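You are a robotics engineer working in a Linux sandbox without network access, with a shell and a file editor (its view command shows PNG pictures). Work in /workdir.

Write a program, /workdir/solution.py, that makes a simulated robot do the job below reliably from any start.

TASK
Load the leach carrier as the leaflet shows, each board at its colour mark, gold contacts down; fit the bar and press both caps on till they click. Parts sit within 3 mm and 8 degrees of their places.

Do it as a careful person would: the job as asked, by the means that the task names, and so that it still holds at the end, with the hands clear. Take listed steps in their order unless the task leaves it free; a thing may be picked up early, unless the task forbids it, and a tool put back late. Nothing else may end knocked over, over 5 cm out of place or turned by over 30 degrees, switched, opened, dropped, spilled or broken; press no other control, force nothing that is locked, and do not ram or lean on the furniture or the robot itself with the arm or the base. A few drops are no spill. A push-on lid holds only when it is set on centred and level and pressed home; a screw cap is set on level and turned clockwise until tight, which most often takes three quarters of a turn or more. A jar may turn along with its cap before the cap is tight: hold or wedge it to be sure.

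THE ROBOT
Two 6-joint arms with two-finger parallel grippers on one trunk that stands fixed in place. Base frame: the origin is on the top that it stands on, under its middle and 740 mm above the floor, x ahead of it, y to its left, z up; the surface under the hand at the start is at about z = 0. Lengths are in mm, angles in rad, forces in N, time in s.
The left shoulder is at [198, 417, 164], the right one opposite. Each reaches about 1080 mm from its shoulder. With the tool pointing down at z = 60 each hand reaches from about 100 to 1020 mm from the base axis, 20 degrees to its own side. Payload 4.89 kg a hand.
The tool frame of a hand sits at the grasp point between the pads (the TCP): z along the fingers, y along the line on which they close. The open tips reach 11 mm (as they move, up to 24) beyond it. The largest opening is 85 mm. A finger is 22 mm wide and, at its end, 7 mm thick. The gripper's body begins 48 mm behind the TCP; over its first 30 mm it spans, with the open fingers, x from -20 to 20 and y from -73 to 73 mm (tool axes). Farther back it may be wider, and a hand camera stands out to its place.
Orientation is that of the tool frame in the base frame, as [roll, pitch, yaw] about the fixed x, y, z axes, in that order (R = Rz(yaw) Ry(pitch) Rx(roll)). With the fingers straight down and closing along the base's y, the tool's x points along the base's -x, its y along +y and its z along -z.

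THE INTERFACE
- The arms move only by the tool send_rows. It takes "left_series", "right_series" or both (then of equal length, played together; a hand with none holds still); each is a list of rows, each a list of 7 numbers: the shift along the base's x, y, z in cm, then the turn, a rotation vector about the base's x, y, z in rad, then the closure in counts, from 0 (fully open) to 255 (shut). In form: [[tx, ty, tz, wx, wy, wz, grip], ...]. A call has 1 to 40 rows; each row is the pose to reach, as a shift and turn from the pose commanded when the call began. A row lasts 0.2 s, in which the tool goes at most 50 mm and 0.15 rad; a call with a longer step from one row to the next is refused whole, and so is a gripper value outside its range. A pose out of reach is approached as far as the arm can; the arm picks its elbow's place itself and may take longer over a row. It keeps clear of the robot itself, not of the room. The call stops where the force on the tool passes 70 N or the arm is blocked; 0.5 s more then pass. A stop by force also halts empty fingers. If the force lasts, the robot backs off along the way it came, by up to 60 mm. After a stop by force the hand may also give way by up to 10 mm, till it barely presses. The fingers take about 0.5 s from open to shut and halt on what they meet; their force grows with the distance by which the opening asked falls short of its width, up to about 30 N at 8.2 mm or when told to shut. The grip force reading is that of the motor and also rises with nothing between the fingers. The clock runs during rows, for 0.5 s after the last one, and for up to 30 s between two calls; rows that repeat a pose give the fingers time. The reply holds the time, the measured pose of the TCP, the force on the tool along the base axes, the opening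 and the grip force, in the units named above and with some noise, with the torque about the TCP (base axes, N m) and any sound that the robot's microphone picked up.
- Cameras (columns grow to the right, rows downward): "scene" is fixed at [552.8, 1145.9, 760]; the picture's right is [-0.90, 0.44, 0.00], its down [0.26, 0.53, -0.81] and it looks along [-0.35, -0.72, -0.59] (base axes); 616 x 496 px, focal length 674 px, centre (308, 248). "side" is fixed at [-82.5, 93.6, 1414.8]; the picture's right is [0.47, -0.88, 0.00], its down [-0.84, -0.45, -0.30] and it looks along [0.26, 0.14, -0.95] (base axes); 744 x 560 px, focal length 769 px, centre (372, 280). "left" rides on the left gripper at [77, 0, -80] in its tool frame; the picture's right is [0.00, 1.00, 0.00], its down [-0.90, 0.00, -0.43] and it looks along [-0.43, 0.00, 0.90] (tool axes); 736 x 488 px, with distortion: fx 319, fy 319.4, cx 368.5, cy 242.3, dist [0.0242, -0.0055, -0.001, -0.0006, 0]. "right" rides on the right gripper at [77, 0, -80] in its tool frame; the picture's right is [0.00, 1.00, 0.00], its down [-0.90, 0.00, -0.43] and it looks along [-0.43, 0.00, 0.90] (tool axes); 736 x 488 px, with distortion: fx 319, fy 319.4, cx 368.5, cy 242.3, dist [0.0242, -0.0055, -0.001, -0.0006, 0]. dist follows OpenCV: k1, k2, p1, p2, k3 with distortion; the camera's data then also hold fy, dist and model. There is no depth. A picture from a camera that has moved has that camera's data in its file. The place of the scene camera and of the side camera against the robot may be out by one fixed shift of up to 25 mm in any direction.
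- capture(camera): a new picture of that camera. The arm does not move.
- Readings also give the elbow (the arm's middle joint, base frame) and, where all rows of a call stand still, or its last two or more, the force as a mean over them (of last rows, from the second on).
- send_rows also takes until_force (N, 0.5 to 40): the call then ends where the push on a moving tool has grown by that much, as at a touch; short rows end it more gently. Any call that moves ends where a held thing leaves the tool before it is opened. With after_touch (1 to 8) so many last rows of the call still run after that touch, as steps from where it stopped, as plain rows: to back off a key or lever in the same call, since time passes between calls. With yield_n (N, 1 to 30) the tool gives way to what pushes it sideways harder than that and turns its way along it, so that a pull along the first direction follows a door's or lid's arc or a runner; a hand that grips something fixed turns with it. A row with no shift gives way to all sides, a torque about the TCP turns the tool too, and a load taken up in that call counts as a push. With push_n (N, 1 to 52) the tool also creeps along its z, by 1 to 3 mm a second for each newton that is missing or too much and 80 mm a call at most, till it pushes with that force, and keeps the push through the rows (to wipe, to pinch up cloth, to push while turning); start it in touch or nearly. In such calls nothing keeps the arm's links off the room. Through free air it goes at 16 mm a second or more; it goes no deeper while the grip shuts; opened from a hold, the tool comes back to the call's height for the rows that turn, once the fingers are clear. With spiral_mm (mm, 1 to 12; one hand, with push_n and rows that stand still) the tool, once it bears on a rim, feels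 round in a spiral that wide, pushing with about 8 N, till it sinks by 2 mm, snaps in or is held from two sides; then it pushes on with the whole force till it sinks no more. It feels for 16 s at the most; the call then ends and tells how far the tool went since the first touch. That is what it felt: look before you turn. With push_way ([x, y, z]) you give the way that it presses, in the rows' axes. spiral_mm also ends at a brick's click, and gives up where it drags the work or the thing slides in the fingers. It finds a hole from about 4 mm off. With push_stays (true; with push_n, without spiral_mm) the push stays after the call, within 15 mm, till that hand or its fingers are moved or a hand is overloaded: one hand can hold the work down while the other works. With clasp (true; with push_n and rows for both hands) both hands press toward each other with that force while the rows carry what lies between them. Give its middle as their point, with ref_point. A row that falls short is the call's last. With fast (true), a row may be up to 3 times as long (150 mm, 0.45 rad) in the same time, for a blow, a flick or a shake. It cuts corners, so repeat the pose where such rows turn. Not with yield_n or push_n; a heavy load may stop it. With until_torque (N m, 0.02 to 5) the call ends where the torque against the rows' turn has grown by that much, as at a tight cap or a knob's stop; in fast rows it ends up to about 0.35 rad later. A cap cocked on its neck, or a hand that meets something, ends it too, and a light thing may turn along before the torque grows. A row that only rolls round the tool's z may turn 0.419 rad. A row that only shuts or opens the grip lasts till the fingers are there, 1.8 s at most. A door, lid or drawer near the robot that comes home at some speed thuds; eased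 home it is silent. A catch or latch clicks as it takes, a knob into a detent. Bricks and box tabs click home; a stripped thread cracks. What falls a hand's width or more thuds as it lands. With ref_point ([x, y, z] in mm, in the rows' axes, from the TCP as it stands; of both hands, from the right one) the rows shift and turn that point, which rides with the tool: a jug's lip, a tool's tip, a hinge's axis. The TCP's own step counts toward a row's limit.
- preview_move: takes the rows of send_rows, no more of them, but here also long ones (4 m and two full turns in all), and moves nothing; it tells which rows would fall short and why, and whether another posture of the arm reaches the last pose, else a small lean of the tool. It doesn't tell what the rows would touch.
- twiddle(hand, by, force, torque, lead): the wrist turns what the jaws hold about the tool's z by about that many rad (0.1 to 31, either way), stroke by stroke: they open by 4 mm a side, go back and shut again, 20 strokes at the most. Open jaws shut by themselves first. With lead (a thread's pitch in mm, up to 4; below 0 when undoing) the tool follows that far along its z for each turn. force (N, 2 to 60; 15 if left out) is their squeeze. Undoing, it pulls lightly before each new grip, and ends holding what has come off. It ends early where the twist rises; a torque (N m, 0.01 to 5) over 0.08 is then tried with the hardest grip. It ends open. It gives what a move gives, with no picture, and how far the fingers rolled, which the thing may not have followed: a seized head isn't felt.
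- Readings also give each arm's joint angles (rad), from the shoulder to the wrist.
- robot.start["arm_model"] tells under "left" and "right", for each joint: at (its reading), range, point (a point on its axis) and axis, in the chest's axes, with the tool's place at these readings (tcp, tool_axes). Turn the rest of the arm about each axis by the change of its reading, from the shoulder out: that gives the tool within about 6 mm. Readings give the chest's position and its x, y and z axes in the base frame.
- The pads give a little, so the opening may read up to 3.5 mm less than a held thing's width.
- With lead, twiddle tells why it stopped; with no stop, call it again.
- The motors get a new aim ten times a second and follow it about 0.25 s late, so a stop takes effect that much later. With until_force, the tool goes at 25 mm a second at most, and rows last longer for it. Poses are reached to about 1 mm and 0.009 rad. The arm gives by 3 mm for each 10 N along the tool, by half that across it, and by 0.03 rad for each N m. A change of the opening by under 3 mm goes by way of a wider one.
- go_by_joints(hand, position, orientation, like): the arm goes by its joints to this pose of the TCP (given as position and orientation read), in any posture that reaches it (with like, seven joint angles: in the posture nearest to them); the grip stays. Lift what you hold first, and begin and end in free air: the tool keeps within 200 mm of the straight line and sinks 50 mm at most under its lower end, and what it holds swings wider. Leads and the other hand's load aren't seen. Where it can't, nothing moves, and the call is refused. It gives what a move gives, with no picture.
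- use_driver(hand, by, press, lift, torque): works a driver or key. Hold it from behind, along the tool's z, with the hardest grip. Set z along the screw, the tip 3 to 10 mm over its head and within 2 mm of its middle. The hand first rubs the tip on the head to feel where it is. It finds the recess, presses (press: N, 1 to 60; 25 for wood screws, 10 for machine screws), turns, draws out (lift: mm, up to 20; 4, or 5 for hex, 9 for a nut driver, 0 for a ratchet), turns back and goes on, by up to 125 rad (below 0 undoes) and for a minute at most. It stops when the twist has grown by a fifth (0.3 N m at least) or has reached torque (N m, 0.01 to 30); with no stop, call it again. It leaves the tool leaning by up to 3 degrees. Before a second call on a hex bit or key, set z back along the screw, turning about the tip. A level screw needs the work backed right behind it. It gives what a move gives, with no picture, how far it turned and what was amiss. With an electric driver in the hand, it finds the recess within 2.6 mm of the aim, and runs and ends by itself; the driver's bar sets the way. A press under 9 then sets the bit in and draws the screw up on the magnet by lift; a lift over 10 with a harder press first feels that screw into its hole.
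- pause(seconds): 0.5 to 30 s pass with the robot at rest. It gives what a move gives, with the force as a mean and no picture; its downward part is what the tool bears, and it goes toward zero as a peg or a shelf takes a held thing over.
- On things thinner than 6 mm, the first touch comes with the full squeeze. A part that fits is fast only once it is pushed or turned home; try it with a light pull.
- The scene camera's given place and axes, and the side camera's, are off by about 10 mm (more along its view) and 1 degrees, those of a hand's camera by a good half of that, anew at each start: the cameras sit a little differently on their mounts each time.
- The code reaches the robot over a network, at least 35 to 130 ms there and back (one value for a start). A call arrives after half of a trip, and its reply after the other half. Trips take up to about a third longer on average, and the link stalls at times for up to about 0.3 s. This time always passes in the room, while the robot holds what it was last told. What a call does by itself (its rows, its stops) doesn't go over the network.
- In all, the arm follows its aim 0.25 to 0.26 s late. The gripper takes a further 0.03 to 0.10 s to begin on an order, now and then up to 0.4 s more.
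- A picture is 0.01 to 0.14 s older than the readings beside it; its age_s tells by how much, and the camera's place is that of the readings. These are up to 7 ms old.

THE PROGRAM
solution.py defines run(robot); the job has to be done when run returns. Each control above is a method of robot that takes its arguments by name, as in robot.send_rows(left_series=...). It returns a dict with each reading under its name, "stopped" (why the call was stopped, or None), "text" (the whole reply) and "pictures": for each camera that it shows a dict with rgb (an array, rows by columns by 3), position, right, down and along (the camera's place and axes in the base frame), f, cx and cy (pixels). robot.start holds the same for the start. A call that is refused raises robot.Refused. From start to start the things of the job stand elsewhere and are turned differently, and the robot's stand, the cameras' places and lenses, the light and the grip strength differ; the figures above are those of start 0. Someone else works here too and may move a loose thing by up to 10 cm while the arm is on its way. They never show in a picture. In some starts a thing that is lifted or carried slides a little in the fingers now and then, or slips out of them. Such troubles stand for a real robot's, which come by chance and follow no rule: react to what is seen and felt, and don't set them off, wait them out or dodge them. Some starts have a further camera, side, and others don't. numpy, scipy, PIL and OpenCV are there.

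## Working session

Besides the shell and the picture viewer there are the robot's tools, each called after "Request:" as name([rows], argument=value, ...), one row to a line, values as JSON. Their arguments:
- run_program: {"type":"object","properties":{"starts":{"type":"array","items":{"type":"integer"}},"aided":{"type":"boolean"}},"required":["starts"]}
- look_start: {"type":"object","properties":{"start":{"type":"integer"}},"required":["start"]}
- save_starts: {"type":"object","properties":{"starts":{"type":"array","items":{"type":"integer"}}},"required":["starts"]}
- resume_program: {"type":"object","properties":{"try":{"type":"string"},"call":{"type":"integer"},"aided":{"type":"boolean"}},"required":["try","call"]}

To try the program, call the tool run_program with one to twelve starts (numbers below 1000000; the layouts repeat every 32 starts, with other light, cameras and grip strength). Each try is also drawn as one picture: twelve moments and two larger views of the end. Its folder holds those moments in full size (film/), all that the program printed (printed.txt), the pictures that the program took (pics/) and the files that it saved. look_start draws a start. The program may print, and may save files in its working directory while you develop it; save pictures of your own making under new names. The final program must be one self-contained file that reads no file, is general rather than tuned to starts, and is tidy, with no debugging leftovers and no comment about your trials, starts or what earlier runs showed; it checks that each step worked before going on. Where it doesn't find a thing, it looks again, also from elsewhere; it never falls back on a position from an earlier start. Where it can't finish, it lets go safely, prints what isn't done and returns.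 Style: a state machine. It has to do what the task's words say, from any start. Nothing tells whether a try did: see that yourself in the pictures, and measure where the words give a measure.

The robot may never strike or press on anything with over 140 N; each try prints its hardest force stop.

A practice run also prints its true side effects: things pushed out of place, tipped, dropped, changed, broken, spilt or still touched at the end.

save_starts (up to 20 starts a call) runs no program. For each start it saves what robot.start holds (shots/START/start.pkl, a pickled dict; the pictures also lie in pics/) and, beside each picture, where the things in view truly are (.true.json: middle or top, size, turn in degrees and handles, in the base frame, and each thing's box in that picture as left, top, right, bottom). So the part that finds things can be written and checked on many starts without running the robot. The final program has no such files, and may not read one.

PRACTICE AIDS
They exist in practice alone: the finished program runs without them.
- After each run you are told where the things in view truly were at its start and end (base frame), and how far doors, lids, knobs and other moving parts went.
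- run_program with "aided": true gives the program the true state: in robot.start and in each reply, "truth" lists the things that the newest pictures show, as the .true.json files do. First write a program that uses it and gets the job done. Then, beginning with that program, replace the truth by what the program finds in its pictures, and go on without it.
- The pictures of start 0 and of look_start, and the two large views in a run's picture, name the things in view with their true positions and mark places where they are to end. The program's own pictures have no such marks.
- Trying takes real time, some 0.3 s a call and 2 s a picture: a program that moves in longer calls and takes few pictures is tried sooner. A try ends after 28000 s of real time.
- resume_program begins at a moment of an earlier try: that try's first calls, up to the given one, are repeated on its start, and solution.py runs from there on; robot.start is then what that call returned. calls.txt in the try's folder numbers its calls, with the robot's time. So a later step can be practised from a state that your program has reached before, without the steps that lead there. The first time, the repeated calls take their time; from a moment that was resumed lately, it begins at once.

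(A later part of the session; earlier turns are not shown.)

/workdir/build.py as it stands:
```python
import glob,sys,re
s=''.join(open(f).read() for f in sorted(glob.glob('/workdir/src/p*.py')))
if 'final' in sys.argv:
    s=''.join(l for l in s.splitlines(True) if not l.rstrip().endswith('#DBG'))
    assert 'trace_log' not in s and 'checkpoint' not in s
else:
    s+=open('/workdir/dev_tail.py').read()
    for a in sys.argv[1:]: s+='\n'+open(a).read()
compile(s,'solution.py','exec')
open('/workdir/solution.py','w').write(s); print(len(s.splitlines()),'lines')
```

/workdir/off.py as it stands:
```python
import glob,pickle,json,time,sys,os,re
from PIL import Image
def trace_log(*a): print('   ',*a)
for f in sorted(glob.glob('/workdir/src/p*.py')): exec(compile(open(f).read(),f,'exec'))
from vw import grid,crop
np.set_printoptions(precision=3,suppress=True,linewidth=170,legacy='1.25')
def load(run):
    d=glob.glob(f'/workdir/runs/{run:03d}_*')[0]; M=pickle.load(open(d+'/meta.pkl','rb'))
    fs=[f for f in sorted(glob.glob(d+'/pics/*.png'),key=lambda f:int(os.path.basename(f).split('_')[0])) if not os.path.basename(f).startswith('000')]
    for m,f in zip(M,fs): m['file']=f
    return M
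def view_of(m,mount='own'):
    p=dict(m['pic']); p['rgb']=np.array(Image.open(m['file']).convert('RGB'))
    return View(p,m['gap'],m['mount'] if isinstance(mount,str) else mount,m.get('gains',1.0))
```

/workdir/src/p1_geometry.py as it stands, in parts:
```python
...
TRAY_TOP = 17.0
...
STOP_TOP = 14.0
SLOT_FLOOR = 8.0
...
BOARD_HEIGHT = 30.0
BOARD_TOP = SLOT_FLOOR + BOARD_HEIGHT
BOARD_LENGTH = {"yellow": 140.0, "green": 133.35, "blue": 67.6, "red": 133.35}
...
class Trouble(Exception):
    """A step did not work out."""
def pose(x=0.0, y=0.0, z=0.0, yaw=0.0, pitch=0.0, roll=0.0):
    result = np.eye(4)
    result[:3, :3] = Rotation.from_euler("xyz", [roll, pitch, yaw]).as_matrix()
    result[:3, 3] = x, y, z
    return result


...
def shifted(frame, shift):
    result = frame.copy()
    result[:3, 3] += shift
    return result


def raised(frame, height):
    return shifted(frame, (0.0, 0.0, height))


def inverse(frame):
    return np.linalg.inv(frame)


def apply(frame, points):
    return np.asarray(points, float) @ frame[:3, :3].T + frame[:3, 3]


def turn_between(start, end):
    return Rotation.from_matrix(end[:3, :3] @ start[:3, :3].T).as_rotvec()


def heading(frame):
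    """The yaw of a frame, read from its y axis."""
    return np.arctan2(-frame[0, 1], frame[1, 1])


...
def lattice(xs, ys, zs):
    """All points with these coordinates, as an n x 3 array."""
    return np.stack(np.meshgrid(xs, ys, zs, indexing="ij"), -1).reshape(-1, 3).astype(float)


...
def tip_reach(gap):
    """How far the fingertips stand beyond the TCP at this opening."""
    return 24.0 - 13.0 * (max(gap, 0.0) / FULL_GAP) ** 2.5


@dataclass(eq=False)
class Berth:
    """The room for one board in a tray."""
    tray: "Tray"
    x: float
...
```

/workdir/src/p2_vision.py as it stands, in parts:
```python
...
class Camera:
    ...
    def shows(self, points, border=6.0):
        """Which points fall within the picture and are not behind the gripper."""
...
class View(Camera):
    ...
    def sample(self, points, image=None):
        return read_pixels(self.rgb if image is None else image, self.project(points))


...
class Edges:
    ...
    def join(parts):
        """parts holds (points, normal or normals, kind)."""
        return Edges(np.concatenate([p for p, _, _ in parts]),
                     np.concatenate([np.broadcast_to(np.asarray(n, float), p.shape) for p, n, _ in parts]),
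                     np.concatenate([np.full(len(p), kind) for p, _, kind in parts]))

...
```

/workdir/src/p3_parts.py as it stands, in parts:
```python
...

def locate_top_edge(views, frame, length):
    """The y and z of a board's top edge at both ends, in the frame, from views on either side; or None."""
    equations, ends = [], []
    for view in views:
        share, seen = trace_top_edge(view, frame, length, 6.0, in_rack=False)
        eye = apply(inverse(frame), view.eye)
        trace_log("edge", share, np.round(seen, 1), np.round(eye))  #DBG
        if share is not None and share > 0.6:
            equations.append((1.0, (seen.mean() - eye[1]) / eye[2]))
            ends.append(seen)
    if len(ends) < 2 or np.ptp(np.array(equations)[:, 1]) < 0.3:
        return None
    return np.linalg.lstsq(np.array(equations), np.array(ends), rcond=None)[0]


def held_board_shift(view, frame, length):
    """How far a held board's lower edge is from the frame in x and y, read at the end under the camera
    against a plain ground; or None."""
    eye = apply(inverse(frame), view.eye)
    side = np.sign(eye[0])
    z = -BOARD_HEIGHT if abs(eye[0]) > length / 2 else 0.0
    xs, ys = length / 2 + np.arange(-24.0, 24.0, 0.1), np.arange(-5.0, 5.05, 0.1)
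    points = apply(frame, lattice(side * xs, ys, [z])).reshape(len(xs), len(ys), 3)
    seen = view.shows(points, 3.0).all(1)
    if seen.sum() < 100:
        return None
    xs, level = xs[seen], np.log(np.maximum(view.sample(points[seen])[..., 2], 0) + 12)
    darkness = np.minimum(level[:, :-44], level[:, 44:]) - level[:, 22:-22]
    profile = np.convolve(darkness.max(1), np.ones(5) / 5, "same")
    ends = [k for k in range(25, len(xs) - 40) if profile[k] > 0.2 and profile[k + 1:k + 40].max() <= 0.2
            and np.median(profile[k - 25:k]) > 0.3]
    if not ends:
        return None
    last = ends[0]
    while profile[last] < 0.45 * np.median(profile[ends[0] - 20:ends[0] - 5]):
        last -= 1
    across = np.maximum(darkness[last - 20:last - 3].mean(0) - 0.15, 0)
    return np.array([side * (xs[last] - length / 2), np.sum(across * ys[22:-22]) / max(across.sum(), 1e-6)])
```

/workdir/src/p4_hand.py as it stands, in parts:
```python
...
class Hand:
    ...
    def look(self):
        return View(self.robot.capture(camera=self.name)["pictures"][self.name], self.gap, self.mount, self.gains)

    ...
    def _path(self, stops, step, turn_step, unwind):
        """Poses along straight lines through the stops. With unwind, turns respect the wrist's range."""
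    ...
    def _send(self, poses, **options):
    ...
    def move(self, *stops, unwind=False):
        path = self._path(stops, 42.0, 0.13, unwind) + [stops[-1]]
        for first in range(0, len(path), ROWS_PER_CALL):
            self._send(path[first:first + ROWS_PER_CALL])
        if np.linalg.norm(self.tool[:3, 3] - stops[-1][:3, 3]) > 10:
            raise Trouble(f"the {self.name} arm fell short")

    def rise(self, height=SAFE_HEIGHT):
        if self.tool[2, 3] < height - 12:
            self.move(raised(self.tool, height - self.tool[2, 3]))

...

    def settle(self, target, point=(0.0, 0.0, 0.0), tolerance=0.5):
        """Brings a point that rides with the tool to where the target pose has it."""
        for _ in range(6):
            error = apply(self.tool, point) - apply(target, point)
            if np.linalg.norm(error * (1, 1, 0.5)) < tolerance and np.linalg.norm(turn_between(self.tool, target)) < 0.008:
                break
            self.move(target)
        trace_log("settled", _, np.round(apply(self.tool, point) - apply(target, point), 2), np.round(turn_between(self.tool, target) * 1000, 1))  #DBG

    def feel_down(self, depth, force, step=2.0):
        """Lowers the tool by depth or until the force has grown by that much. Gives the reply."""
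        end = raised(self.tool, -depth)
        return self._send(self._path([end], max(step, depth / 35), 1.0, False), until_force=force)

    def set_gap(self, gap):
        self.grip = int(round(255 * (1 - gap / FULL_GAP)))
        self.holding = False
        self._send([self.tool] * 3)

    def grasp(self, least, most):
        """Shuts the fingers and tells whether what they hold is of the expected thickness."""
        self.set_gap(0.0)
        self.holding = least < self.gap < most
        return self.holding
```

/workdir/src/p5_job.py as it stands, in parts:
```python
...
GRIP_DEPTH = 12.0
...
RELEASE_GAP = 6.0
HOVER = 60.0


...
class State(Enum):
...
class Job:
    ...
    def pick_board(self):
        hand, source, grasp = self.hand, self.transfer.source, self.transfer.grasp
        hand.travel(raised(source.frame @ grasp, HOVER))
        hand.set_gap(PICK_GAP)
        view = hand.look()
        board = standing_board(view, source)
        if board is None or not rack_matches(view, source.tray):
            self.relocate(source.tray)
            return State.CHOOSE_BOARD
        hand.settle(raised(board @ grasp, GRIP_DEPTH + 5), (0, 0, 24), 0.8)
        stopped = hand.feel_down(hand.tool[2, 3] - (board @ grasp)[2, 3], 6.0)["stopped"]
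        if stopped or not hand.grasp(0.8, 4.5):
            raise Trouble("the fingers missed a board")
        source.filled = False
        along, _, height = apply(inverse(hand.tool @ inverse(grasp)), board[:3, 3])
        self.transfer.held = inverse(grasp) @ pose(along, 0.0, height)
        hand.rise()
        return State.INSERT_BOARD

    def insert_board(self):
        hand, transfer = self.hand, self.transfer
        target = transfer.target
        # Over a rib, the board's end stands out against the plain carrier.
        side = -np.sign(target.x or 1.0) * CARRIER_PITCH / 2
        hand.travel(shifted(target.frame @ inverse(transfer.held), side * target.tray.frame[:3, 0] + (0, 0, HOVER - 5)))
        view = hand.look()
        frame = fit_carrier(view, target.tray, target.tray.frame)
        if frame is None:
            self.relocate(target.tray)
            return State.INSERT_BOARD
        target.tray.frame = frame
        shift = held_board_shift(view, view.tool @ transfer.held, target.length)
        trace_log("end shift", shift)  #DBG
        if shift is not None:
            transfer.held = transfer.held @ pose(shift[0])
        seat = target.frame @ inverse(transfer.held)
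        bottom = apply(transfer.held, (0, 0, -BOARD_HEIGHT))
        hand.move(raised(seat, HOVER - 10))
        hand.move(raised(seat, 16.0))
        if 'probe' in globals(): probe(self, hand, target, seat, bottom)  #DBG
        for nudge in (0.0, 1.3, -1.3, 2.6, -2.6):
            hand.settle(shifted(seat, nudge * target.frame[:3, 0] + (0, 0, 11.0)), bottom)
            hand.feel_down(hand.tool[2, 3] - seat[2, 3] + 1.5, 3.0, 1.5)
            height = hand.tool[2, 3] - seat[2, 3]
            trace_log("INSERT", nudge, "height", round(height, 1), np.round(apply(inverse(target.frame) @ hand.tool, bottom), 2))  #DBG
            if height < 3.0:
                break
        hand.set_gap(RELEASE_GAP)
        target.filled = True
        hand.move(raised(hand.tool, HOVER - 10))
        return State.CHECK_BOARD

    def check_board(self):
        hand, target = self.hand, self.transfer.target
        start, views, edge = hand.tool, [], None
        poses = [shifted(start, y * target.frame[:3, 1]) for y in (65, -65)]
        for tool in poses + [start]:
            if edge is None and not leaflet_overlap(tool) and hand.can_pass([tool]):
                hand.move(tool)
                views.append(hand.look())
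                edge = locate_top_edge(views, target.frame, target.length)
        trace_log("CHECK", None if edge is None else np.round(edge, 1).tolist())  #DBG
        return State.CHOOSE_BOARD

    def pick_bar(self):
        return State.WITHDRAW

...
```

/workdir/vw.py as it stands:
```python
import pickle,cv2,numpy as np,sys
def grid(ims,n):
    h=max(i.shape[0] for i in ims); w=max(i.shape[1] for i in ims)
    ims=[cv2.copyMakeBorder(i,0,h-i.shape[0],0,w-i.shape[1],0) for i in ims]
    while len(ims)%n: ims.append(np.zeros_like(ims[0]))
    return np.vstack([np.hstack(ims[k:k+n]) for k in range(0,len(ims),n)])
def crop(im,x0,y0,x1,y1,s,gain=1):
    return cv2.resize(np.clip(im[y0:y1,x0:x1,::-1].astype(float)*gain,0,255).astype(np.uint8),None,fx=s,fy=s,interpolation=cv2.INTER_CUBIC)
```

View /workdir/v/a.png

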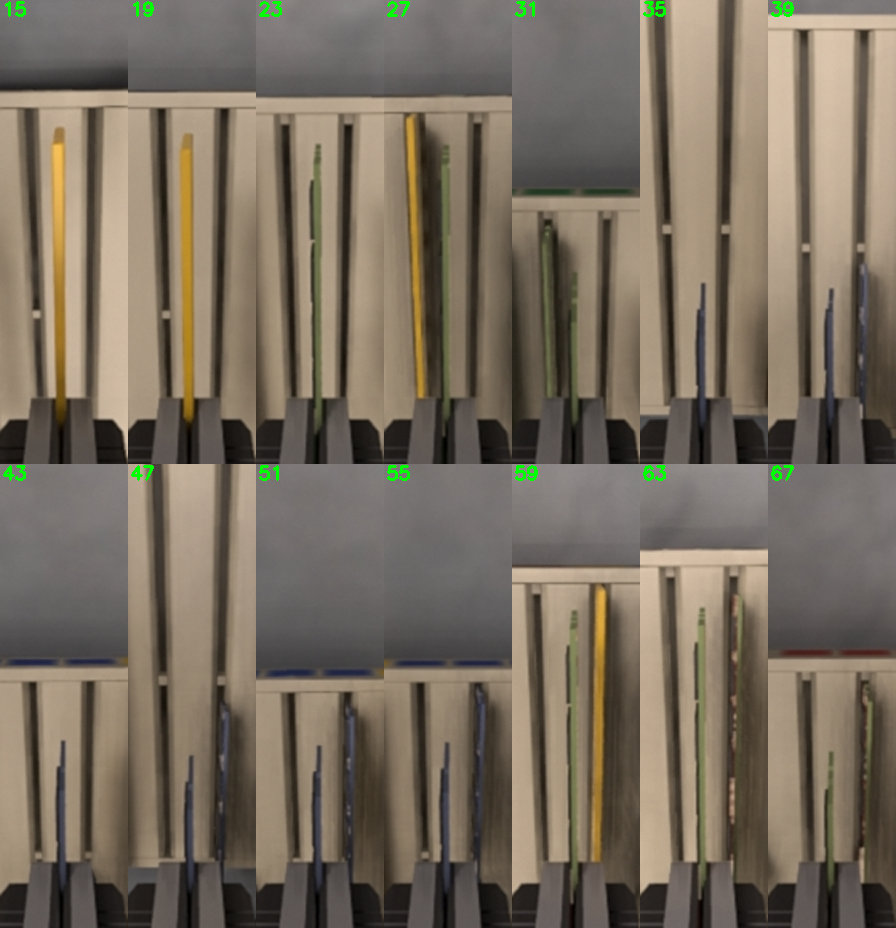

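```bash
cd /workdir && cat > t3.py <<'E'
exec(open('off.py').read())
M=load(12)
def truth_frame(m,view):
    best=None
    for q in m['truth']:
        if ('board' in q['name'] or 'divider' in q['name']) and q['centre'][2]>50: best=q
    return best
for k in [15,23,27,31,35,59,63,67]:
    m=M[k]; v=view_of(m); q=truth_frame(m,v)
    L=BOARD_LENGTH[q['name'].split()[0]]
    loc=apply(inverse(v.tool),q['centre'])
    frame=v.tool@pose(loc[0],0,12.0,0,0,np.pi)
    eye = apply(inverse(frame), v.eye); side=np.sign(eye[0])
    z = -BOARD_HEIGHT if abs(eye[0]) > L / 2 else 0.0
    xs, ys = L / 2 + np.arange(-10.0, 6.0, 0.4), np.arange(-5.0, 5.05, 0.1)
    points = apply(frame, lattice(side * xs, ys, [z])).reshape(len(xs), len(ys), 3)
    level=np.log(np.maximum(v.sample(points)[..., 2], 0) + 12)
    darkness = np.minimum(level[:, :-44], level[:, 44:]) - level[:, 22:-22]
    print(k,q['name'],loc.round(1),z,held_board_shift(v,frame,L)); print('   ',' '.join('%2d'%(10*d+.5) for d in darkness.max(1)))
E
python3 t3.py
```

```text
15 yellow divider [ 0.3 -0.1 27.4] -30.0 [-0.4    0.341]
     4  4  4  4  4  4  4  4  4  4  4  4  4  4  4  6  9  8  7  7  7  7  7  6  4  1  0  0  0  0  0  0  0  0  0  0  0  0  0  0
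23 green desktop board [-0.3  0.  25.2] -30.0 [ 0.    -0.247]
     9  9  9 10  9  5  5  5  5  5  5  5  5  5  6  7  8  8  7  6  7  6  6  8  8  3  0  0  0  0  0  0  0  0  0  0  0  0  0  0
27 green desktop board [-0.   0.1 29.3] -30.0 None
     0  0  0  0  0  0  0  0  0  0 -1 -1  0 -1  0  0  0 -1 -2  0 -1 -1  0  0 -1  0  0  0  0  0  0  0  0  0  0  0  0  0  0  0
31 green desktop board [-31.4   0.4  26.7] -30.0 None
     0  0  0  0 -2 -1 -1 -1 -1  0  0  0  0  0 -1 -1 -1  0  0  0  0  0  0  0  0  0 -1 -1 -1 -1 -1 -1 -1 -1 -1 -1 -1 -1 -1 -1
35 blue laptop board [-1.3  0.1 26.9] -30.0 [-0.1   -0.303]
    10 10  9  9  9  9  6  6  7  6  6  6  6  6  6  6  6  6  6  7  7  7  7  7  7  3  0  0  0  0  0  0  0  0  0  0  0  0  0  0
59 red desktop board [-0.7  0.  27.5] -30.0 [-0.2   -0.297]
     7  7  7  7  7  3  2  2  2  2  2  2  1  1  2  5  5  5  3  3  4  3  3  5  4  0  0  0  0  0  0  0  0  0  0  0  0  0  0  0
63 red desktop board [-0.5  0.4 28.9] -30.0 [ 0.3   -0.267]
     7  7  8  8  8  8  5  2  3  3  3  3  3  3  3  3  4  6  7  6  3  4  5  4  6  6  1  0  0  0  0  0  0  0  0  0  0  0  0  0
67 red desktop board [-35.6   0.3  27.4] -30.0 [ 0.1   -0.282]
     6  5  4  4  4  4  5  6  6  6  6  6  4  3  2  3  5  6  6  6  6  6  6  6  6  4  1  0  0  0  0  0  0  0  0  0  0  0  0  0
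```

```bash
cd /workdir && cat > t3.py <<'E'
exec(open('off.py').read())
M=load(12)
def truth_frame(m,view):
    best=None
    for q in m['truth']:
        if ('board' in q['name'] or 'divider' in q['name']) and q['centre'][2]>50: best=q
    return best
for k in [15,19,23,27,31,35,39,43,47,59,63,67]:
    m=M[k]; v=view_of(m); q=truth_frame(m,v)
    L=BOARD_LENGTH[q['name'].split()[0]]
    loc=apply(inverse(v.tool),q['centre'])
    frame=v.tool@pose(loc[0],0,12.0,0,0,np.pi)
    eye = apply(inverse(frame), v.eye); side=np.sign(eye[0])
    z = -BOARD_HEIGHT if abs(eye[0]) > L / 2 else 0.0
    xs, ys = L / 2 + np.arange(-10.0, 6.0, 0.4), np.arange(-5.0, 5.05, 0.1)
    points = apply(frame, lattice(side * xs, ys, [z])).reshape(len(xs), len(ys), 3)
    level=np.log(np.maximum(v.sample(points), 0) + 12)
    level[...,0]=2*(level[...,1]-level[...,0]); level[...,1]=2*(level[...,1]-level[...,2])
    a,b=level[:, :-44]-level[:, 22:-22], level[:, 44:]-level[:, 22:-22]
    ridge=np.where(a*b>0,np.minimum(abs(a),abs(b)),0)
    print(k,q['name'],loc.round(1),z,held_board_shift(v,frame,L)); print('   ',' '.join('%2d'%(10*d+.5) for d in np.linalg.norm(ridge,axis=2).max(1)))
E
python3 t3.py
```

```text
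15 yellow divider [ 0.3 -0.1 27.4] -30.0 [-0.4    0.341]
    12 12 12 12 12 12 12 12 12 12 12 12 12 12 12 14 17 13 11 11 11 11 11 10  6  1  0  0  0  0  0  0  0  0  0  0  0  0  0  0
19 yellow divider [-1.3  0.6 28.3] -30.0 [-0.1    0.287]
    20 20 20 20 20 19 20 20 20 20 20 20 20 19 18 17 17 15 13 11 11 11 11 10  9  4  1  0  0  0  0  0  0  0  0  0  0  0  1  0
23 green desktop board [-0.3  0.  25.2] -30.0 [ 0.    -0.247]
     9  9 10 10 10  7  7  8  8  7  8  8  8  7  8  9  9 10  9  7  9  8  7  9  9  4  0  0  0  0  0  0  0  0  0  0  0  0  0  0
27 green desktop board [-0.   0.1 29.3] -30.0 None
     5  5  4  5  4  5  5  5  5  5  5  4  4  5  5  5  5  4  4  5  4  4  5  4  1  1  1  1  1  1  0  0  0  0  0  0  0  0  0  0
31 green desktop board [-31.4   0.4  26.7] -30.0 None
     5  5  5  5  4  4  3  3  4  5  5  5  5  4  4  3  4  4  4  5  5  4  4  4  3  2  1  0  0  0  0  0  0  0  0  0  0  0  0  0
35 blue laptop board [-1.3  0.1 26.9] -30.0 [-0.1   -0.303]
    10 10 10  9  9  9  7  8  8  7  7  7  7  7  7  7  7  7  7  7  7  7  7  8  7  3  1  0  0  0  0  0  0  0  0  0  0  0  0  0
39 blue laptop board [-1.2  0.4 26.6] -30.0 [-1.7   -0.298]
     8  8  8  7  7  8  8  7  7  7  6  5  5  6  7  7  7  7  7  7  6  3  1  0  0  0  0  0  0  0  0  0  0  0  0  0  0  0  0  0
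43 blue laptop board [ 0.2  0.4 27.1] -30.0 [ 0.2   -0.293]
    11 11 11 11 11 11 10  8  8  8  8  8  8  8  8  8  8  8  8  8  8  8  8  8  8  6  2  1  0  0  0  0  0  0  0  0  0  0  0  1
47 blue laptop board [-3.3  0.4 27.4] -30.0 [-0.4   -0.252]
     8  7  7  7  7  7  7  7  7  6  6  6  6  6  6  6  6  6  6  6  6  6  6  5  3  1  1  1  0  0  0  0  0  1  0  0  0  0  0  0
59 red desktop board [-0.7  0.  27.5] -30.0 [-0.2   -0.297]
     7  7  7  8  7  5  5  6  6  6  6  5  5  5  5  7  8  7  5  5  6  5  5  7  5  1  0  0  0  0  0  0  0  0  0  0  0  0  0  0
63 red desktop board [-0.5  0.4 28.9] -30.0 [ 0.3   -0.267]
     7  7  8  8  9  9  6  6  6  6  6  6  6  6  6  5  6  8  9  8  5  6  7  5  8  7  2  0  0  0  0  0  0  0  0  0  0  0  0  0
67 red desktop board [-35.6   0.3  27.4] -30.0 [ 0.1   -0.282]
     7  7  6  5  5  5  6  8  8  8  8  7  6  4  4  5  7  7  7  7  7  7  7  7  7  5  2  1  1  1  1  1  1  1  1  1  1  1  1  1
```

```bash
cd /workdir && python3 - <<'E'
import pickle,cv2,numpy as np
from vw import grid
S=pickle.load(open('/workdir/runs/005_start1/shots.pkl','rb'))
ims=[cv2.putText(cv2.resize(np.ascontiguousarray(S[k]['pic']['rgb'][:,:,::-1]),None,fx=.85,fy=.85,interpolation=cv2.INTER_AREA),str(k),(5,20),0,.7,(0,255,0),2) for k in (17,18,20,21)]
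cv2.imwrite('v/a.png',grid(ims,2))
for k in (17,18,19,20,21,22): print(k,S[k]['tag'],S[k]['hand'],np.round(S[k]['pic']['position']))
import json
T=json.load(open('truths.json'))
print(set(q['name'] for t in T.values() for q in t))
for k,t in T.items():
    b=[q for q in t if 'bar' in q['name']]; c=[q for q in t if 'carrier' in q['name']]
    print(k,[(q['centre'][:2],q['yaw']) for q in b+c],end='; ')
E
```

```text
17 cap right [ 160. -239.  149.]
18 cap right [ 137. -240.  142.]
19 mid right [ 274. -100.  266.]
20 bar right [498. 121. 227.]
21 bar right [395. 122. 216.]
22 bar right [477.  17. 196.]
{'yellow divider', 'red desktop board', 'blue laptop board', 'green desktop board', 'leach carrier', 'grey clamp bar'}
0 [([398.0, 241.0], -88.0), ([199.0, 185.0], -162.0)]; 1 [([460.0, 123.0], -84.0), ([328.0, 133.0], -89.0)]; 2 [([469.0, 143.0], -77.0), ([317.0, 129.0], -90.0)]; 3 [([496.0, 86.0], -92.0), ([320.0, 120.0], -80.0)]; 4 [([471.0, 136.0], -93.0), ([340.0, 139.0], 88.0)]; 5 [([492.0, 59.0], 82.0), ([193.0, 133.0], -176.0)]; 6 [([491.0, 317.0], -92.0), ([342.0, 127.0], -91.0)]; 7 [([437.0, 166.0], -86.0), ([252.0, 116.0], -64.0)]; 8 [([483.0, 68.0], -87.0), ([251.0, 147.0], 153.0)]; 9 [([493.0, 100.0], -95.0), ([276.0, 138.0], 22.0)]; 10 [([477.0, 152.0], -85.0), ([267.0, 119.0], 133.0)]; 11 [([460.0, 96.0], -89.0), ([227.0, 126.0], -166.0)]; 12 [([423.0, 170.0], -90.0), ([222.0, 119.0], 2.0)]; 13 [([453.0, 105.0], -93.0), ([227.0, 79.0], -166.0)]; 14 [([430.0, 145.0], -88.0), ([222.0, 176.0], 18.0)]; 15 [([406.0, 97.0], 77.0), ([237.0, 116.0], -79.0)]; 16 [([426.0, 124.0], -87.0), ([225.0, 114.0], -78.0)]; 17 [([451.0, 145.0], -90.0), ([326.0, 129.0], 96.0)]; 18 [([472.0, 246.0], -93.0), ([343.0, 181.0], -93.0)]; 19 [([478.0, 45.0], -93.0), ([250.0, 133.0], -152.0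)]; 20 [([438.0, 198.0], -91.0), ([174.0, 121.0], -92.0)]; 21 [([449.0, 169.0], 76.0), ([291.0, 137.0], -88.0)]; 22 [([459.0, 112.0], -92.0), ([267.0, 64.0], -2.0)]; 23 [([416.0, 121.0], 83.0), ([228.0, 108.0], -81.0)]; 24 [([489.0, 194.0], -82.0), ([270.0, 196.0], 168.0)]; 25 [([457.0, 129.0], -91.0), ([272.0, 97.0], 173.0)]; 26 [([456.0, 202.0], -93.0), ([232.0, 187.0], 146.0)]; 27 [([463.0, 120.0], -90.0), ([236.0, 138.0], -157.0)]; 28 [([463.0, 94.0], -98.0), ([245.0, 103.0], 24.0)]; 29 [([405.0, 146.0], -90.0), ([272.0, 169.0], -93.0)]; 30 [([442.0, 117.0], -85.0), ([218.0, 181.0], 24.0)]; 31 [([465.0, 164.0], 82.0), ([335.0, 121.0], -90.0)]; 
```

View /workdir/v/a.png

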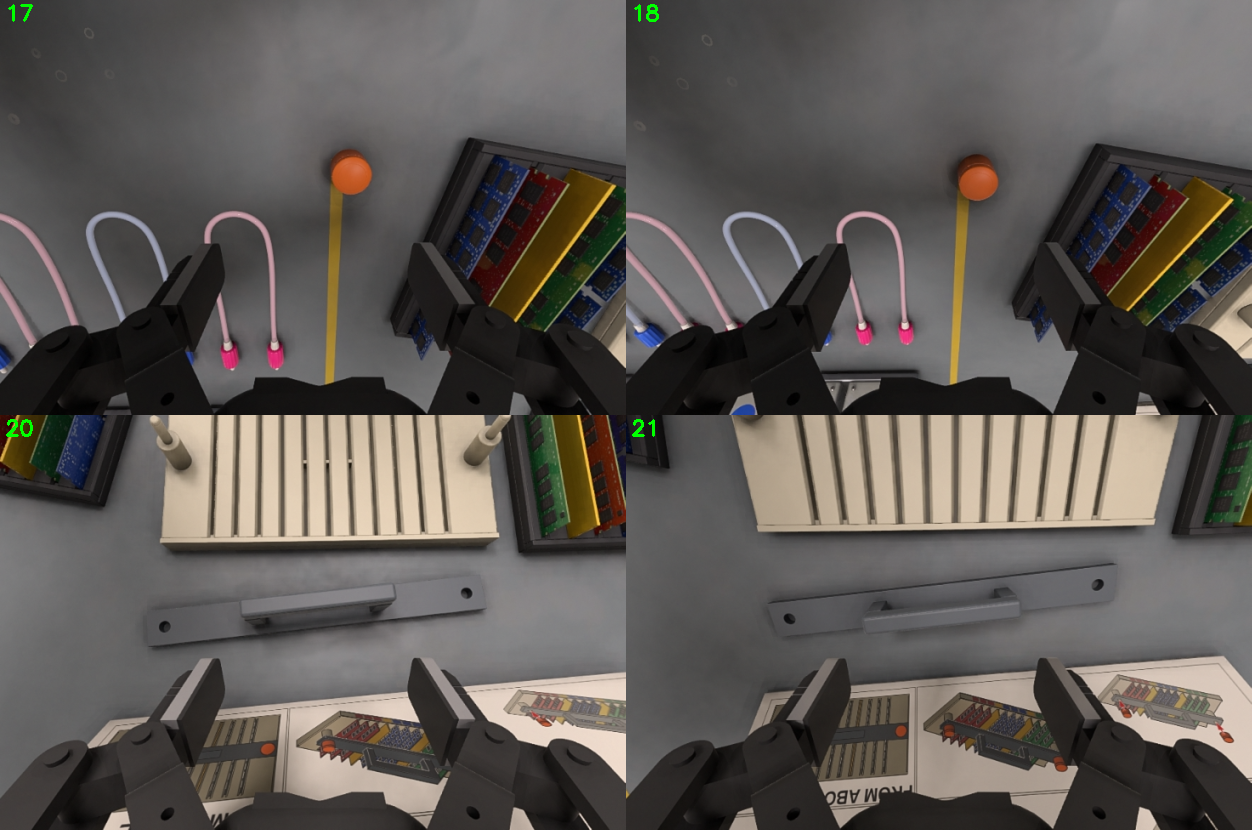

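```bash
cd /workdir && cat > t4.py <<'E'
import pickle,glob,numpy as np
for d in sorted(glob.glob('runs/*/meta.pkl')):
    M=pickle.load(open(d,'rb')); last={}
    for m in M:
        for q in m['truth'] or []:
            if 'carrier' in q['name'] or 'bar' in q['name']:
                c=np.array(q['centre'])
                if q['name'] not in last or np.abs(c-last[q['name']]).max()>3: print(d[5:15],m['k'],m['call'],q['name'],q['centre'],q['yaw'])
                last[q['name']]=c
E
python3 t4.py; ls runs/016_start1 runs/012_start1; head -5 runs/016_start1/log.txt; tail -5 runs/016_start1/printed.txt | cut -c1-600; head -3 runs/016_start1/calls.txt
```

```text
010_start1 0 5 leach carrier [328.0, 133.0, 29.0] -89.0
010_start1 0 5 grey clamp bar [460.0, 123.0, 24.0] -84.0
011_start1 0 5 leach carrier [328.0, 133.0, 29.0] -89.0
011_start1 0 5 grey clamp bar [460.0, 123.0, 24.0] -84.0
012_start1 0 5 leach carrier [328.0, 133.0, 29.0] -89.0
012_start1 0 5 grey clamp bar [460.0, 123.0, 24.0] -84.0
013_start1 0 1 leach carrier [328.0, 133.0, 29.0] -89.0
013_start1 0 1 grey clamp bar [460.0, 123.0, 24.0] -84.0
014_start1 0 5 leach carrier [328.0, 133.0, 29.0] -89.0
014_start1 0 5 grey clamp bar [460.0, 123.0, 24.0] -84.0
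015_start1 0 5 leach carrier [328.0, 133.0, 29.0] -89.0
015_start1 0 5 grey clamp bar [460.0, 123.0, 24.0] -84.0
runs/012_start1:
calls.txt
film
film.png
log.txt
meta.pkl
pics
printed.txt
solution.py

runs/016_start1:
calls.txt
film
film.png
log.txt
pics
printed.txt
solution.py
    2.2 #1  mv r 7 [329.4, 101.9, 101.0] F [0.3, 0.0, 0.4] [-0.03, 0.05, -0.01] gap 85.2   
    3.1 #2  mv r 2 [330.7, 98.9, 100.3] F [-0.3, 0.0, 1.0] [-0.03, -0.01, 0.02] gap 85.2   
    3.1 plain 0 0 [-0.3  0.  -0.1] [0. 0. 0.] [0 0 0 0 0 0 0]
    3.1 plain 0 1 [-0.7  0.  -1.1] [0. 0. 0.] [0 2 0 2 4 0 0]
    3.1 plain 0 2 [ 0.  -0.9 -1.2] [0. 0. 0.] [-2  0  0  4  4  0 -3]
calls 2 pics 0 real 30
1 2.2 s send_rows
2 3.1 s send_rows
3 3.9 s send_rows
```

```bash
cd /workdir && python3 - <<'E'
import re
p='src/p3_parts.py'; s=open(p).read()
a=s.index('def locate_top_edge'); 
s=s[:a]+'''def held_board_shift(view, frame, length):
    """How far a held board is from the frame along its length, read at the end under the camera
    against a plain ground; or None."""
    eye = apply(inverse(frame), view.eye)
    side = np.sign(eye[0])
    z = -BOARD_HEIGHT if abs(eye[0]) > length / 2 else 0.0
    xs, ys = length / 2 + np.arange(-24.0, 24.0, 0.1), np.arange(-5.0, 5.05, 0.1)
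    points = apply(frame, lattice(side * xs, ys, [z])).reshape(len(xs), len(ys), 3)
    seen = view.shows(points, 3.0).all(1)
    if seen.sum() < 100:
        return None
    red, green, blue = np.moveaxis(np.log(np.maximum(view.sample(points[seen]), 0) + 12), -1, 0)
    xs, level = xs[seen], np.stack([2 * (green - red), 2 * (green - blue), blue], -1)
    left, right = level[:, :-44] - level[:, 22:-22], level[:, 44:] - level[:, 22:-22]
    ridge = np.linalg.norm(np.where(left * right > 0, np.minimum(np.abs(left), np.abs(right)), 0), axis=2)
    profile = np.convolve(ridge.max(1), np.ones(5) / 5, "same")
    ends = [k for k in range(25, len(xs) - 40) if profile[k] > 0.22 and profile[k + 1:k + 40].max() <= 0.22
            and np.median(profile[k - 25:k]) > 0.28]
    if not ends:
        return None
    last = ends[0]
    while profile[last] < 0.45 * np.median(profile[ends[0] - 20:ends[0] - 5]):
        last -= 1
    return side * (xs[last] - length / 2)
'''
open(p,'w').write(s)

p='src/p4_hand.py'; s=open(p).read()
a=s.index('    def settle('); b=s.index('    def feel_down')
s=s[:a]+'''    def settle(self, target, point, room):
        """Brings a point that rides with the tool to where the target pose has it, to within room
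        along the fingers' width, across them and in height."""
        level = pose(yaw=heading(target))[:3, :3]
        for attempt in range(10):
            miss = apply(target, point) - apply(self.tool, point)
            turn = np.linalg.norm(turn_between(self.tool, target))
            if np.all(np.abs(miss @ level) < np.multiply(room, 1 + 0.1 * attempt)) and turn < 0.009:
                break
            self.move(target if turn > 0.006 else shifted(self.tool, miss))
        trace_log("settled", attempt, np.round((apply(self.tool, point) - apply(target, point)) @ level, 2), np.round(turn_between(self.tool, target) @ level * 1000, 1))  #DBG

    def feel(self, shift, force, step=2.0):
        """Shifts the tool until the force has grown by that much, and tells whether it has."""
        path = self._path([shifted(self.tool, shift)], max(step, np.linalg.norm(shift) / 35), 1.0, False)
        return bool(self._send(path, until_force=force)["stopped"])

    def feel_down(self, z, force, step=2.0):
        """Lowers the TCP to this level or to a touch, and tells whether it touched."""
        return self.feel((0.0, 0.0, z - self.tool[2, 3]), force, step)

'''+s[s.index('    def set_gap'):]
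open(p,'w').write(s)

p='src/p5_job.py'; s=open(p).read()
s=s.replace('''        hand.settle(raised(board @ grasp, GRIP_DEPTH + 5), (0, 0, 24), 0.8)
        stopped = hand.feel_down(hand.tool[2, 3] - (board @ grasp)[2, 3], 6.0)["stopped"]
        if stopped or not hand.grasp(0.8, 4.5):''','''        hand.settle(raised(board @ grasp, GRIP_DEPTH + 5), FINGERTIPS, (1.5, 0.7, 2.0))
        if hand.feel_down((board @ grasp)[2, 3], 6.0) or not hand.grasp(0.8, 4.5):''')
a=s.index('        if shift is not None:\n            transfer.held'); b=s.index('    def pick_bar')
s=s[:a]+'''        if shift is not None:
            transfer.held = transfer.held @ pose(shift)
        seat = target.frame @ inverse(transfer.held)
        bottom = apply(transfer.held, (0, 0, -BOARD_HEIGHT))
        entry = (TRAY_TOP + 1.5 if target.colour == "yellow" else STOP_TOP + 2.0) - SLOT_FLOOR
        hand.move(raised(seat, HOVER - 10))
        if not hand.feel_down(seat[2, 3] + 14.0, 3.0, 4.0):
            hand.settle(raised(seat, entry), bottom, (0.3, 0.9, 0.9))
        hand.set_gap(RELEASE_GAP)
        target.filled = True
        return State.CHECK_BOARD

    def board_height(self, along):
        """How far the board's top edge stands above its seat, felt that far along from the grasp."""
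        hand, transfer = self.hand, self.transfer
        inward = -np.sign(transfer.target.x or 1.0) * self.carrier.frame[:3, 0]
        tool = shifted(transfer.target.frame @ pose(along) @ transfer.grasp, 3.0 * inward)
        touching = raised(tool, BOARD_TOP - lowest_tip(tool))
        hand.move(raised(hand.tool, max(0.0, BOARD_TOP + 13 - lowest_tip(hand.tool))), raised(touching, 13.0))
        hand.set_gap(0.0) if hand.grip < 255 else None
        if not hand.feel_down(touching[2, 3] - 4.0, 3.0, 1.5):
            raise Trouble("a board is not in its slot")
        trace_log("HEIGHT", along, round(lowest_tip(hand.tool) - BOARD_TOP, 2))  #DBG
        return lowest_tip(hand.tool) - BOARD_TOP

    def check_board(self):
        self.board_height(0.0)
        self.hand.rise()
        self.hand.look()  #DBG
        return State.CHOOSE_BOARD

'''+s[b:]
s=s.replace('HOVER = 60.0\n','HOVER = 60.0\n')
open(p,'w').write(s)
p='src/p1_geometry.py'; s=open(p).read()
s=s.replace('''

@dataclass(eq=False)
class Berth:''','''

FINGERTIPS = (0.0, 0.0, tip_reach(0.0))


def lowest_tip(tool):
    """The level of the lowest corner of the shut fingertips."""
    return apply(tool, np.add(FINGERTIPS, [(-11, 0, 0), (11, 0, 0)]))[:, 2].min()


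@dataclass(eq=False)
class Berth:''')
open(p,'w').write(s)
E
cat > summ.py <<'E'
import pickle,glob,sys,numpy as np
exec(open('off.py').read())
for r in sys.argv[1:]:
    d=glob.glob(f'runs/{int(r):03d}_*')[0]; M=pickle.load(open(d+'/meta.pkl','rb')); print('==',d)
    log=open(d+'/log.txt').read().splitlines(); last={}
    for l in log:
        w=l.split()
        if len(w)>2 and w[2]=='PIC':
            m=M[int(w[3])]
            for q in m['truth'] or []:
                if 'carrier' in q['name'] or 'bar' in q['name']:
                    c=np.array(q['centre'])
                    if q['name'] in last and np.abs(c-last[q['name']]).max()>2: print('\n  MOVED',m['k'],q['name'],last[q['name']],q['centre'],q['yaw'])
                    last[q['name']]=c
            if m['by'][1]=='insert_board' and m['truth']:
                v=view_of(m)
                for q in m['truth']:
                    if q['centre'][2]>55: print('held',m['k'],apply(inverse(v.tool),q['centre']).round(),'t',q['tilt'],end=' ')
        elif len(w)>1 and w[1]=='PLAN': print('\n',w[0],w[2][0],w[3],l[l.index('->'):l.index('cost')],end='')
        elif len(w)>1 and w[1]=='end': print('sh',w[3][:5],end=' ')
        elif len(w)>1 and w[1]=='settled': st=l[l.index('settled')+8:l.index(']')+1].replace('  ',' ')
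        elif len(w)>1 and w[1]=='HEIGHT': print(st,'H',w[3],end=' '); st=''
        elif 'TROUBLE' in l or 'Error' in l or 'Trouble' in l or 'Dropped' in l: print('\n  !!',l[:200])
    print()
E
python3 build.py
```

```text
1296 lines
```

Request:
run_program(starts=[1,2,3], aided=true)

```text
start 1: the program ran to its end; ended at 473 s after 387 calls; force stops 0; side effects: none; picture: runs/017_start1/film.png
truly, at the start (base frame, mm): leach carrier middle [328.0, 133.0, 29.0], turned -89.0 degrees; green desktop board middle [331.0, 401.0, 23.0], turned 1.0 degrees; green desktop board middle [333.0, 313.0, 23.0], turned 1.0 degrees; green desktop board middle [283.0, -88.0, 23.0], turned -11.0 degrees; yellow divider middle [332.0, 335.0, 23.0], turned 1.0 degrees; blue laptop board middle [295.0, 378.0, 23.0], turned 1.0 degrees; blue laptop board middle [367.0, 380.0, 23.0], turned 1.0 degrees; blue laptop board middle [252.0, -60.0, 23.0], turned -11.0 degrees; blue laptop board middle [323.0, -73.0, 23.0], turned -11.0 degrees; blue laptop board middle [236.0, -147.0, 23.0], turned -11.0 degrees; blue laptop board middle [306.0, -160.0, 23.0], turned -11.0 degrees; yellow divider middle [279.0, -110.0, 23.0], turned -11.0 degrees; red desktop board middle [330.0, 423.0, 23.0], turned 1.0 degrees; red desktop board middle [332.0, 357.0, 23.0], turned 1.0 degrees; red desktop board middle [275.0, -132.0, 23.0], turned -11.0 degrees; grey clamp bar middle [460.0, 123.0, 24.0], turned -84.0 degrees
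truly, at the end (base frame, mm): leach carrier middle [328.0, 133.0, 29.0], turned -89.0 degrees; green desktop board middle [326.0, 213.0, 23.0], turned 1.0 degrees; green desktop board middle [328.0, 193.0, 23.0], turned 1.0 degrees; green desktop board middle [326.0, 233.0, 23.0], turned 1.0 degrees; yellow divider middle [329.0, 94.0, 23.0], turned -179.0 degrees; blue laptop board middle [363.0, 134.0, 23.0], turned 1.0 degrees; blue laptop board middle [363.0, 155.0, 23.0], turned 1.0 degrees; blue laptop board middle [364.0, 114.0, 23.0], turned 1.0 degrees; blue laptop board middle [291.0, 153.0, 23.0], turned 1.0 degrees; blue laptop board middle [293.0, 113.0, 23.0], turned 1.0 degrees; blue laptop board middle [292.0, 133.0, 23.0], turned 1.0 degrees; yellow divider middle [328.0, 174.0, 23.0], turned 1.0 degrees; red desktop board middle [328.0, 73.0, 23.0], turned 1.0 degrees; red desktop board middle [328.0, 53.0, 23.0], turned 1.0 degrees; red desktop board middle [329.0, 33.0, 23.0], turned 1.0 degrees; grey clamp bar middle [460.0, 123.0, 24.0], turned -84.0 degrees
calls 387 pics 56 real 410

start 2: the program ran to its end; ended at 273 s after 201 calls; force stops 0; side effects: none; picture: runs/017_start2/film.png
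truly, at the start (base frame, mm): leach carrier middle [317.0, 129.0, 29.0], turned -90.0 degrees; green desktop board middle [314.0, 415.0, 23.0], turned 3.0 degrees; green desktop board middle [319.0, 327.0, 23.0], turned 3.0 degrees; green desktop board middle [421.0, -94.0, 23.0], turned 14.0 degrees; yellow divider middle [318.0, 349.0, 23.0], turned 3.0 degrees; blue laptop board middle [280.0, 391.0, 23.0], turned 3.0 degrees; blue laptop board middle [352.0, 395.0, 23.0], turned 3.0 degrees; blue laptop board middle [380.0, -81.0, 23.0], turned 14.0 degrees; blue laptop board middle [450.0, -64.0, 23.0], turned 14.0 degrees; blue laptop board middle [401.0, -166.0, 23.0], turned 14.0 degrees; blue laptop board middle [471.0, -149.0, 23.0], turned 14.0 degrees; yellow divider middle [426.0, -115.0, 23.0], turned 14.0 degrees; red desktop board middle [313.0, 437.0, 23.0], turned 3.0 degrees; red desktop board middle [317.0, 371.0, 23.0], turned 3.0 degrees; red desktop board middle [431.0, -136.0, 23.0], turned 14.0 degrees; grey clamp bar middle [469.0, 143.0, 24.0], turned -77.0 degrees
truly, at the end (base frame, mm): leach carrier middle [317.0, 129.0, 29.0], turned -90.0 degrees; green desktop board middle [319.0, 211.0, 27.0], turned 0.0 degrees; green desktop board middle [317.0, 189.0, 23.0], turned 0.0 degrees; green desktop board middle [317.0, 229.0, 23.0], turned 0.0 degrees; yellow divider middle [317.0, 90.0, 23.0], turned -180.0 degrees; blue laptop board middle [278.0, 392.0, 23.0], turned 3.0 degrees; blue laptop board middle [353.0, 149.0, 23.0], turned 0.0 degrees; blue laptop board middle [380.0, -80.0, 23.0], turned 13.0 degrees; blue laptop board middle [450.0, -63.0, 23.0], turned 13.0 degrees; blue laptop board middle [401.0, -166.0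, 23.0], turned 13.0 degrees; blue laptop board middle [471.0, -149.0, 23.0], turned 13.0 degrees; yellow divider middle [321.0, 170.0, 28.0], turned 0.0 degrees; red desktop board middle [313.0, 438.0, 23.0], turned 3.0 degrees; red desktop board middle [316.0, 372.0, 23.0], turned 3.0 degrees; red desktop board middle [431.0, -136.0, 23.0], turned 13.0 degrees; grey clamp bar middle [469.0, 143.0, 24.0], turned -77.0 degrees
Traceback (most recent call last):
  File "solution.py", line 1293, in run
    try: _run(_Proxy(robot))
         ~~~~^^^^^^^^^^^^^^^
  File "solution.py", line 1229, in run
    state = getattr(job, state.name.lower())()
  File "solution.py", line 1169, in pick_board
    hand.rise()
    ~~~~~~~~~^^
  File "solution.py", line 902, in rise
    self.move(raised(self.tool, height - self.tool[2, 3]))
    ~~~~~~~~~^^^^^^^^^^^^^^^^^^^^^^^^^^^^^^^^^^^^^^^^^^^^^
  File "solution.py", line 896, in move
    self._send(path[first:first + ROWS_PER_CALL])
    ~~~~~~~~~~^^^^^^^^^^^^^^^^^^^^^^^^^^^^^^^^^^^
  File "solution.py", line 888, in _send
    raise Dropped("a part slipped out of the fingers")
<run_path>.Dropped: a part slipped out of the fingers

calls 201 pics 33 real 235

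start 3: the program ran to its end; ended at 141 s after 92 calls; force stops 0; side effects: none; picture: runs/017_start3/film.png
truly, at the start (base frame, mm): leach carrier middle [320.0, 120.0, 29.0], turned -80.0 degrees; green desktop board middle [301.0, 421.0, 23.0], turned 0.0 degrees; green desktop board middle [301.0, 333.0, 23.0], turned 0.0 degrees; green desktop board middle [334.0, -86.0, 23.0], turned 2.0 degrees; yellow divider middle [301.0, 355.0, 23.0], turned 0.0 degrees; blue laptop board middle [265.0, 399.0, 23.0], turned 0.0 degrees; blue laptop board middle [337.0, 399.0, 23.0], turned 0.0 degrees; blue laptop board middle [297.0, -65.0, 23.0], turned 2.0 degrees; blue laptop board middle [369.0, -63.0, 23.0], turned 2.0 degrees; blue laptop board middle [299.0, -153.0, 23.0], turned 2.0 degrees; blue laptop board middle [371.0, -151.0, 23.0], turned 2.0 degrees; yellow divider middle [334.0, -108.0, 23.0], turned 2.0 degrees; red desktop board middle [301.0, 443.0, 23.0], turned 0.0 degrees; red desktop board middle [301.0, 377.0, 23.0], turned 0.0 degrees; red desktop board middle [335.0, -130.0, 23.0], turned 2.0 degrees; grey clamp bar middle [496.0, 86.0, 24.0], turned -92.0 degrees
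truly, at the end (base frame, mm): leach carrier middle [320.0, 120.0, 29.0], turned -80.0 degrees; green desktop board middle [301.0, 421.0, 23.0], turned 0.0 degrees; green desktop board middle [301.0, 333.0, 23.0], turned 0.0 degrees; green desktop board middle [334.0, -86.0, 23.0], turned 1.0 degrees; yellow divider middle [328.0, 80.0, 23.0], turned -169.0 degrees; blue laptop board middle [265.0, 399.0, 23.0], turned 0.0 degrees; blue laptop board middle [337.0, 399.0, 23.0], turned 0.0 degrees; blue laptop board middle [297.0, -64.0, 23.0], turned 1.0 degrees; blue laptop board middle [369.0, -63.0, 23.0], turned 1.0 degrees; blue laptop board middle [299.0, -152.0, 23.0], turned 1.0 degrees; blue laptop board middle [371.0, -151.0, 23.0], turned 1.0 degrees; yellow divider middle [312.0, 159.0, 23.0], turned 10.0 degrees; red desktop board middle [301.0, 443.0, 23.0], turned 0.0 degrees; red desktop board middle [301.0, 377.0, 23.0], turned 0.0 degrees; red desktop board middle [335.0, -130.0, 23.0], turned 1.0 degrees; grey clamp bar middle [496.0, 86.0, 24.0], turned -92.0 degrees
Traceback (most recent call last):
  File "solution.py", line 1293, in run
    try: _run(_Proxy(robot))
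         ~~~~^^^^^^^^^^^^^^^
  File "solution.py", line 1229, in run
    state = getattr(job, state.name.lower())()
  File "solution.py", line 1192, in insert_board
    if not hand.feel_down(seat[2, 3] + 14.0, 3.0, 4.0):
           ~~~~~~~~~~~~~~^^^^^^^^^^^^^^^^^^^^^^^^^^^^^
  File "solution.py", line 934, in feel_down
    return self.feel((0.0, 0.0, z - self.tool[2, 3]), force, step)
           ~~~~~~~~~^^^^^^^^^^^^^^^^^^^^^^^^^^^^^^^^^^^^^^^^^^^^^^
  File "solution.py", line 930, in feel
    return bool(self._send(path, until_force=force)["stopped"])
                ~~~~~~~~~~^^^^^^^^^^^^^^^^^^^^^^^^^
  File "solution.py", line 888, in _send
    raise Dropped("a part slipped out of the fingers")
<run_path>.Dropped: a part slipped out of the fingers

calls 92 pics 19 real 126
```

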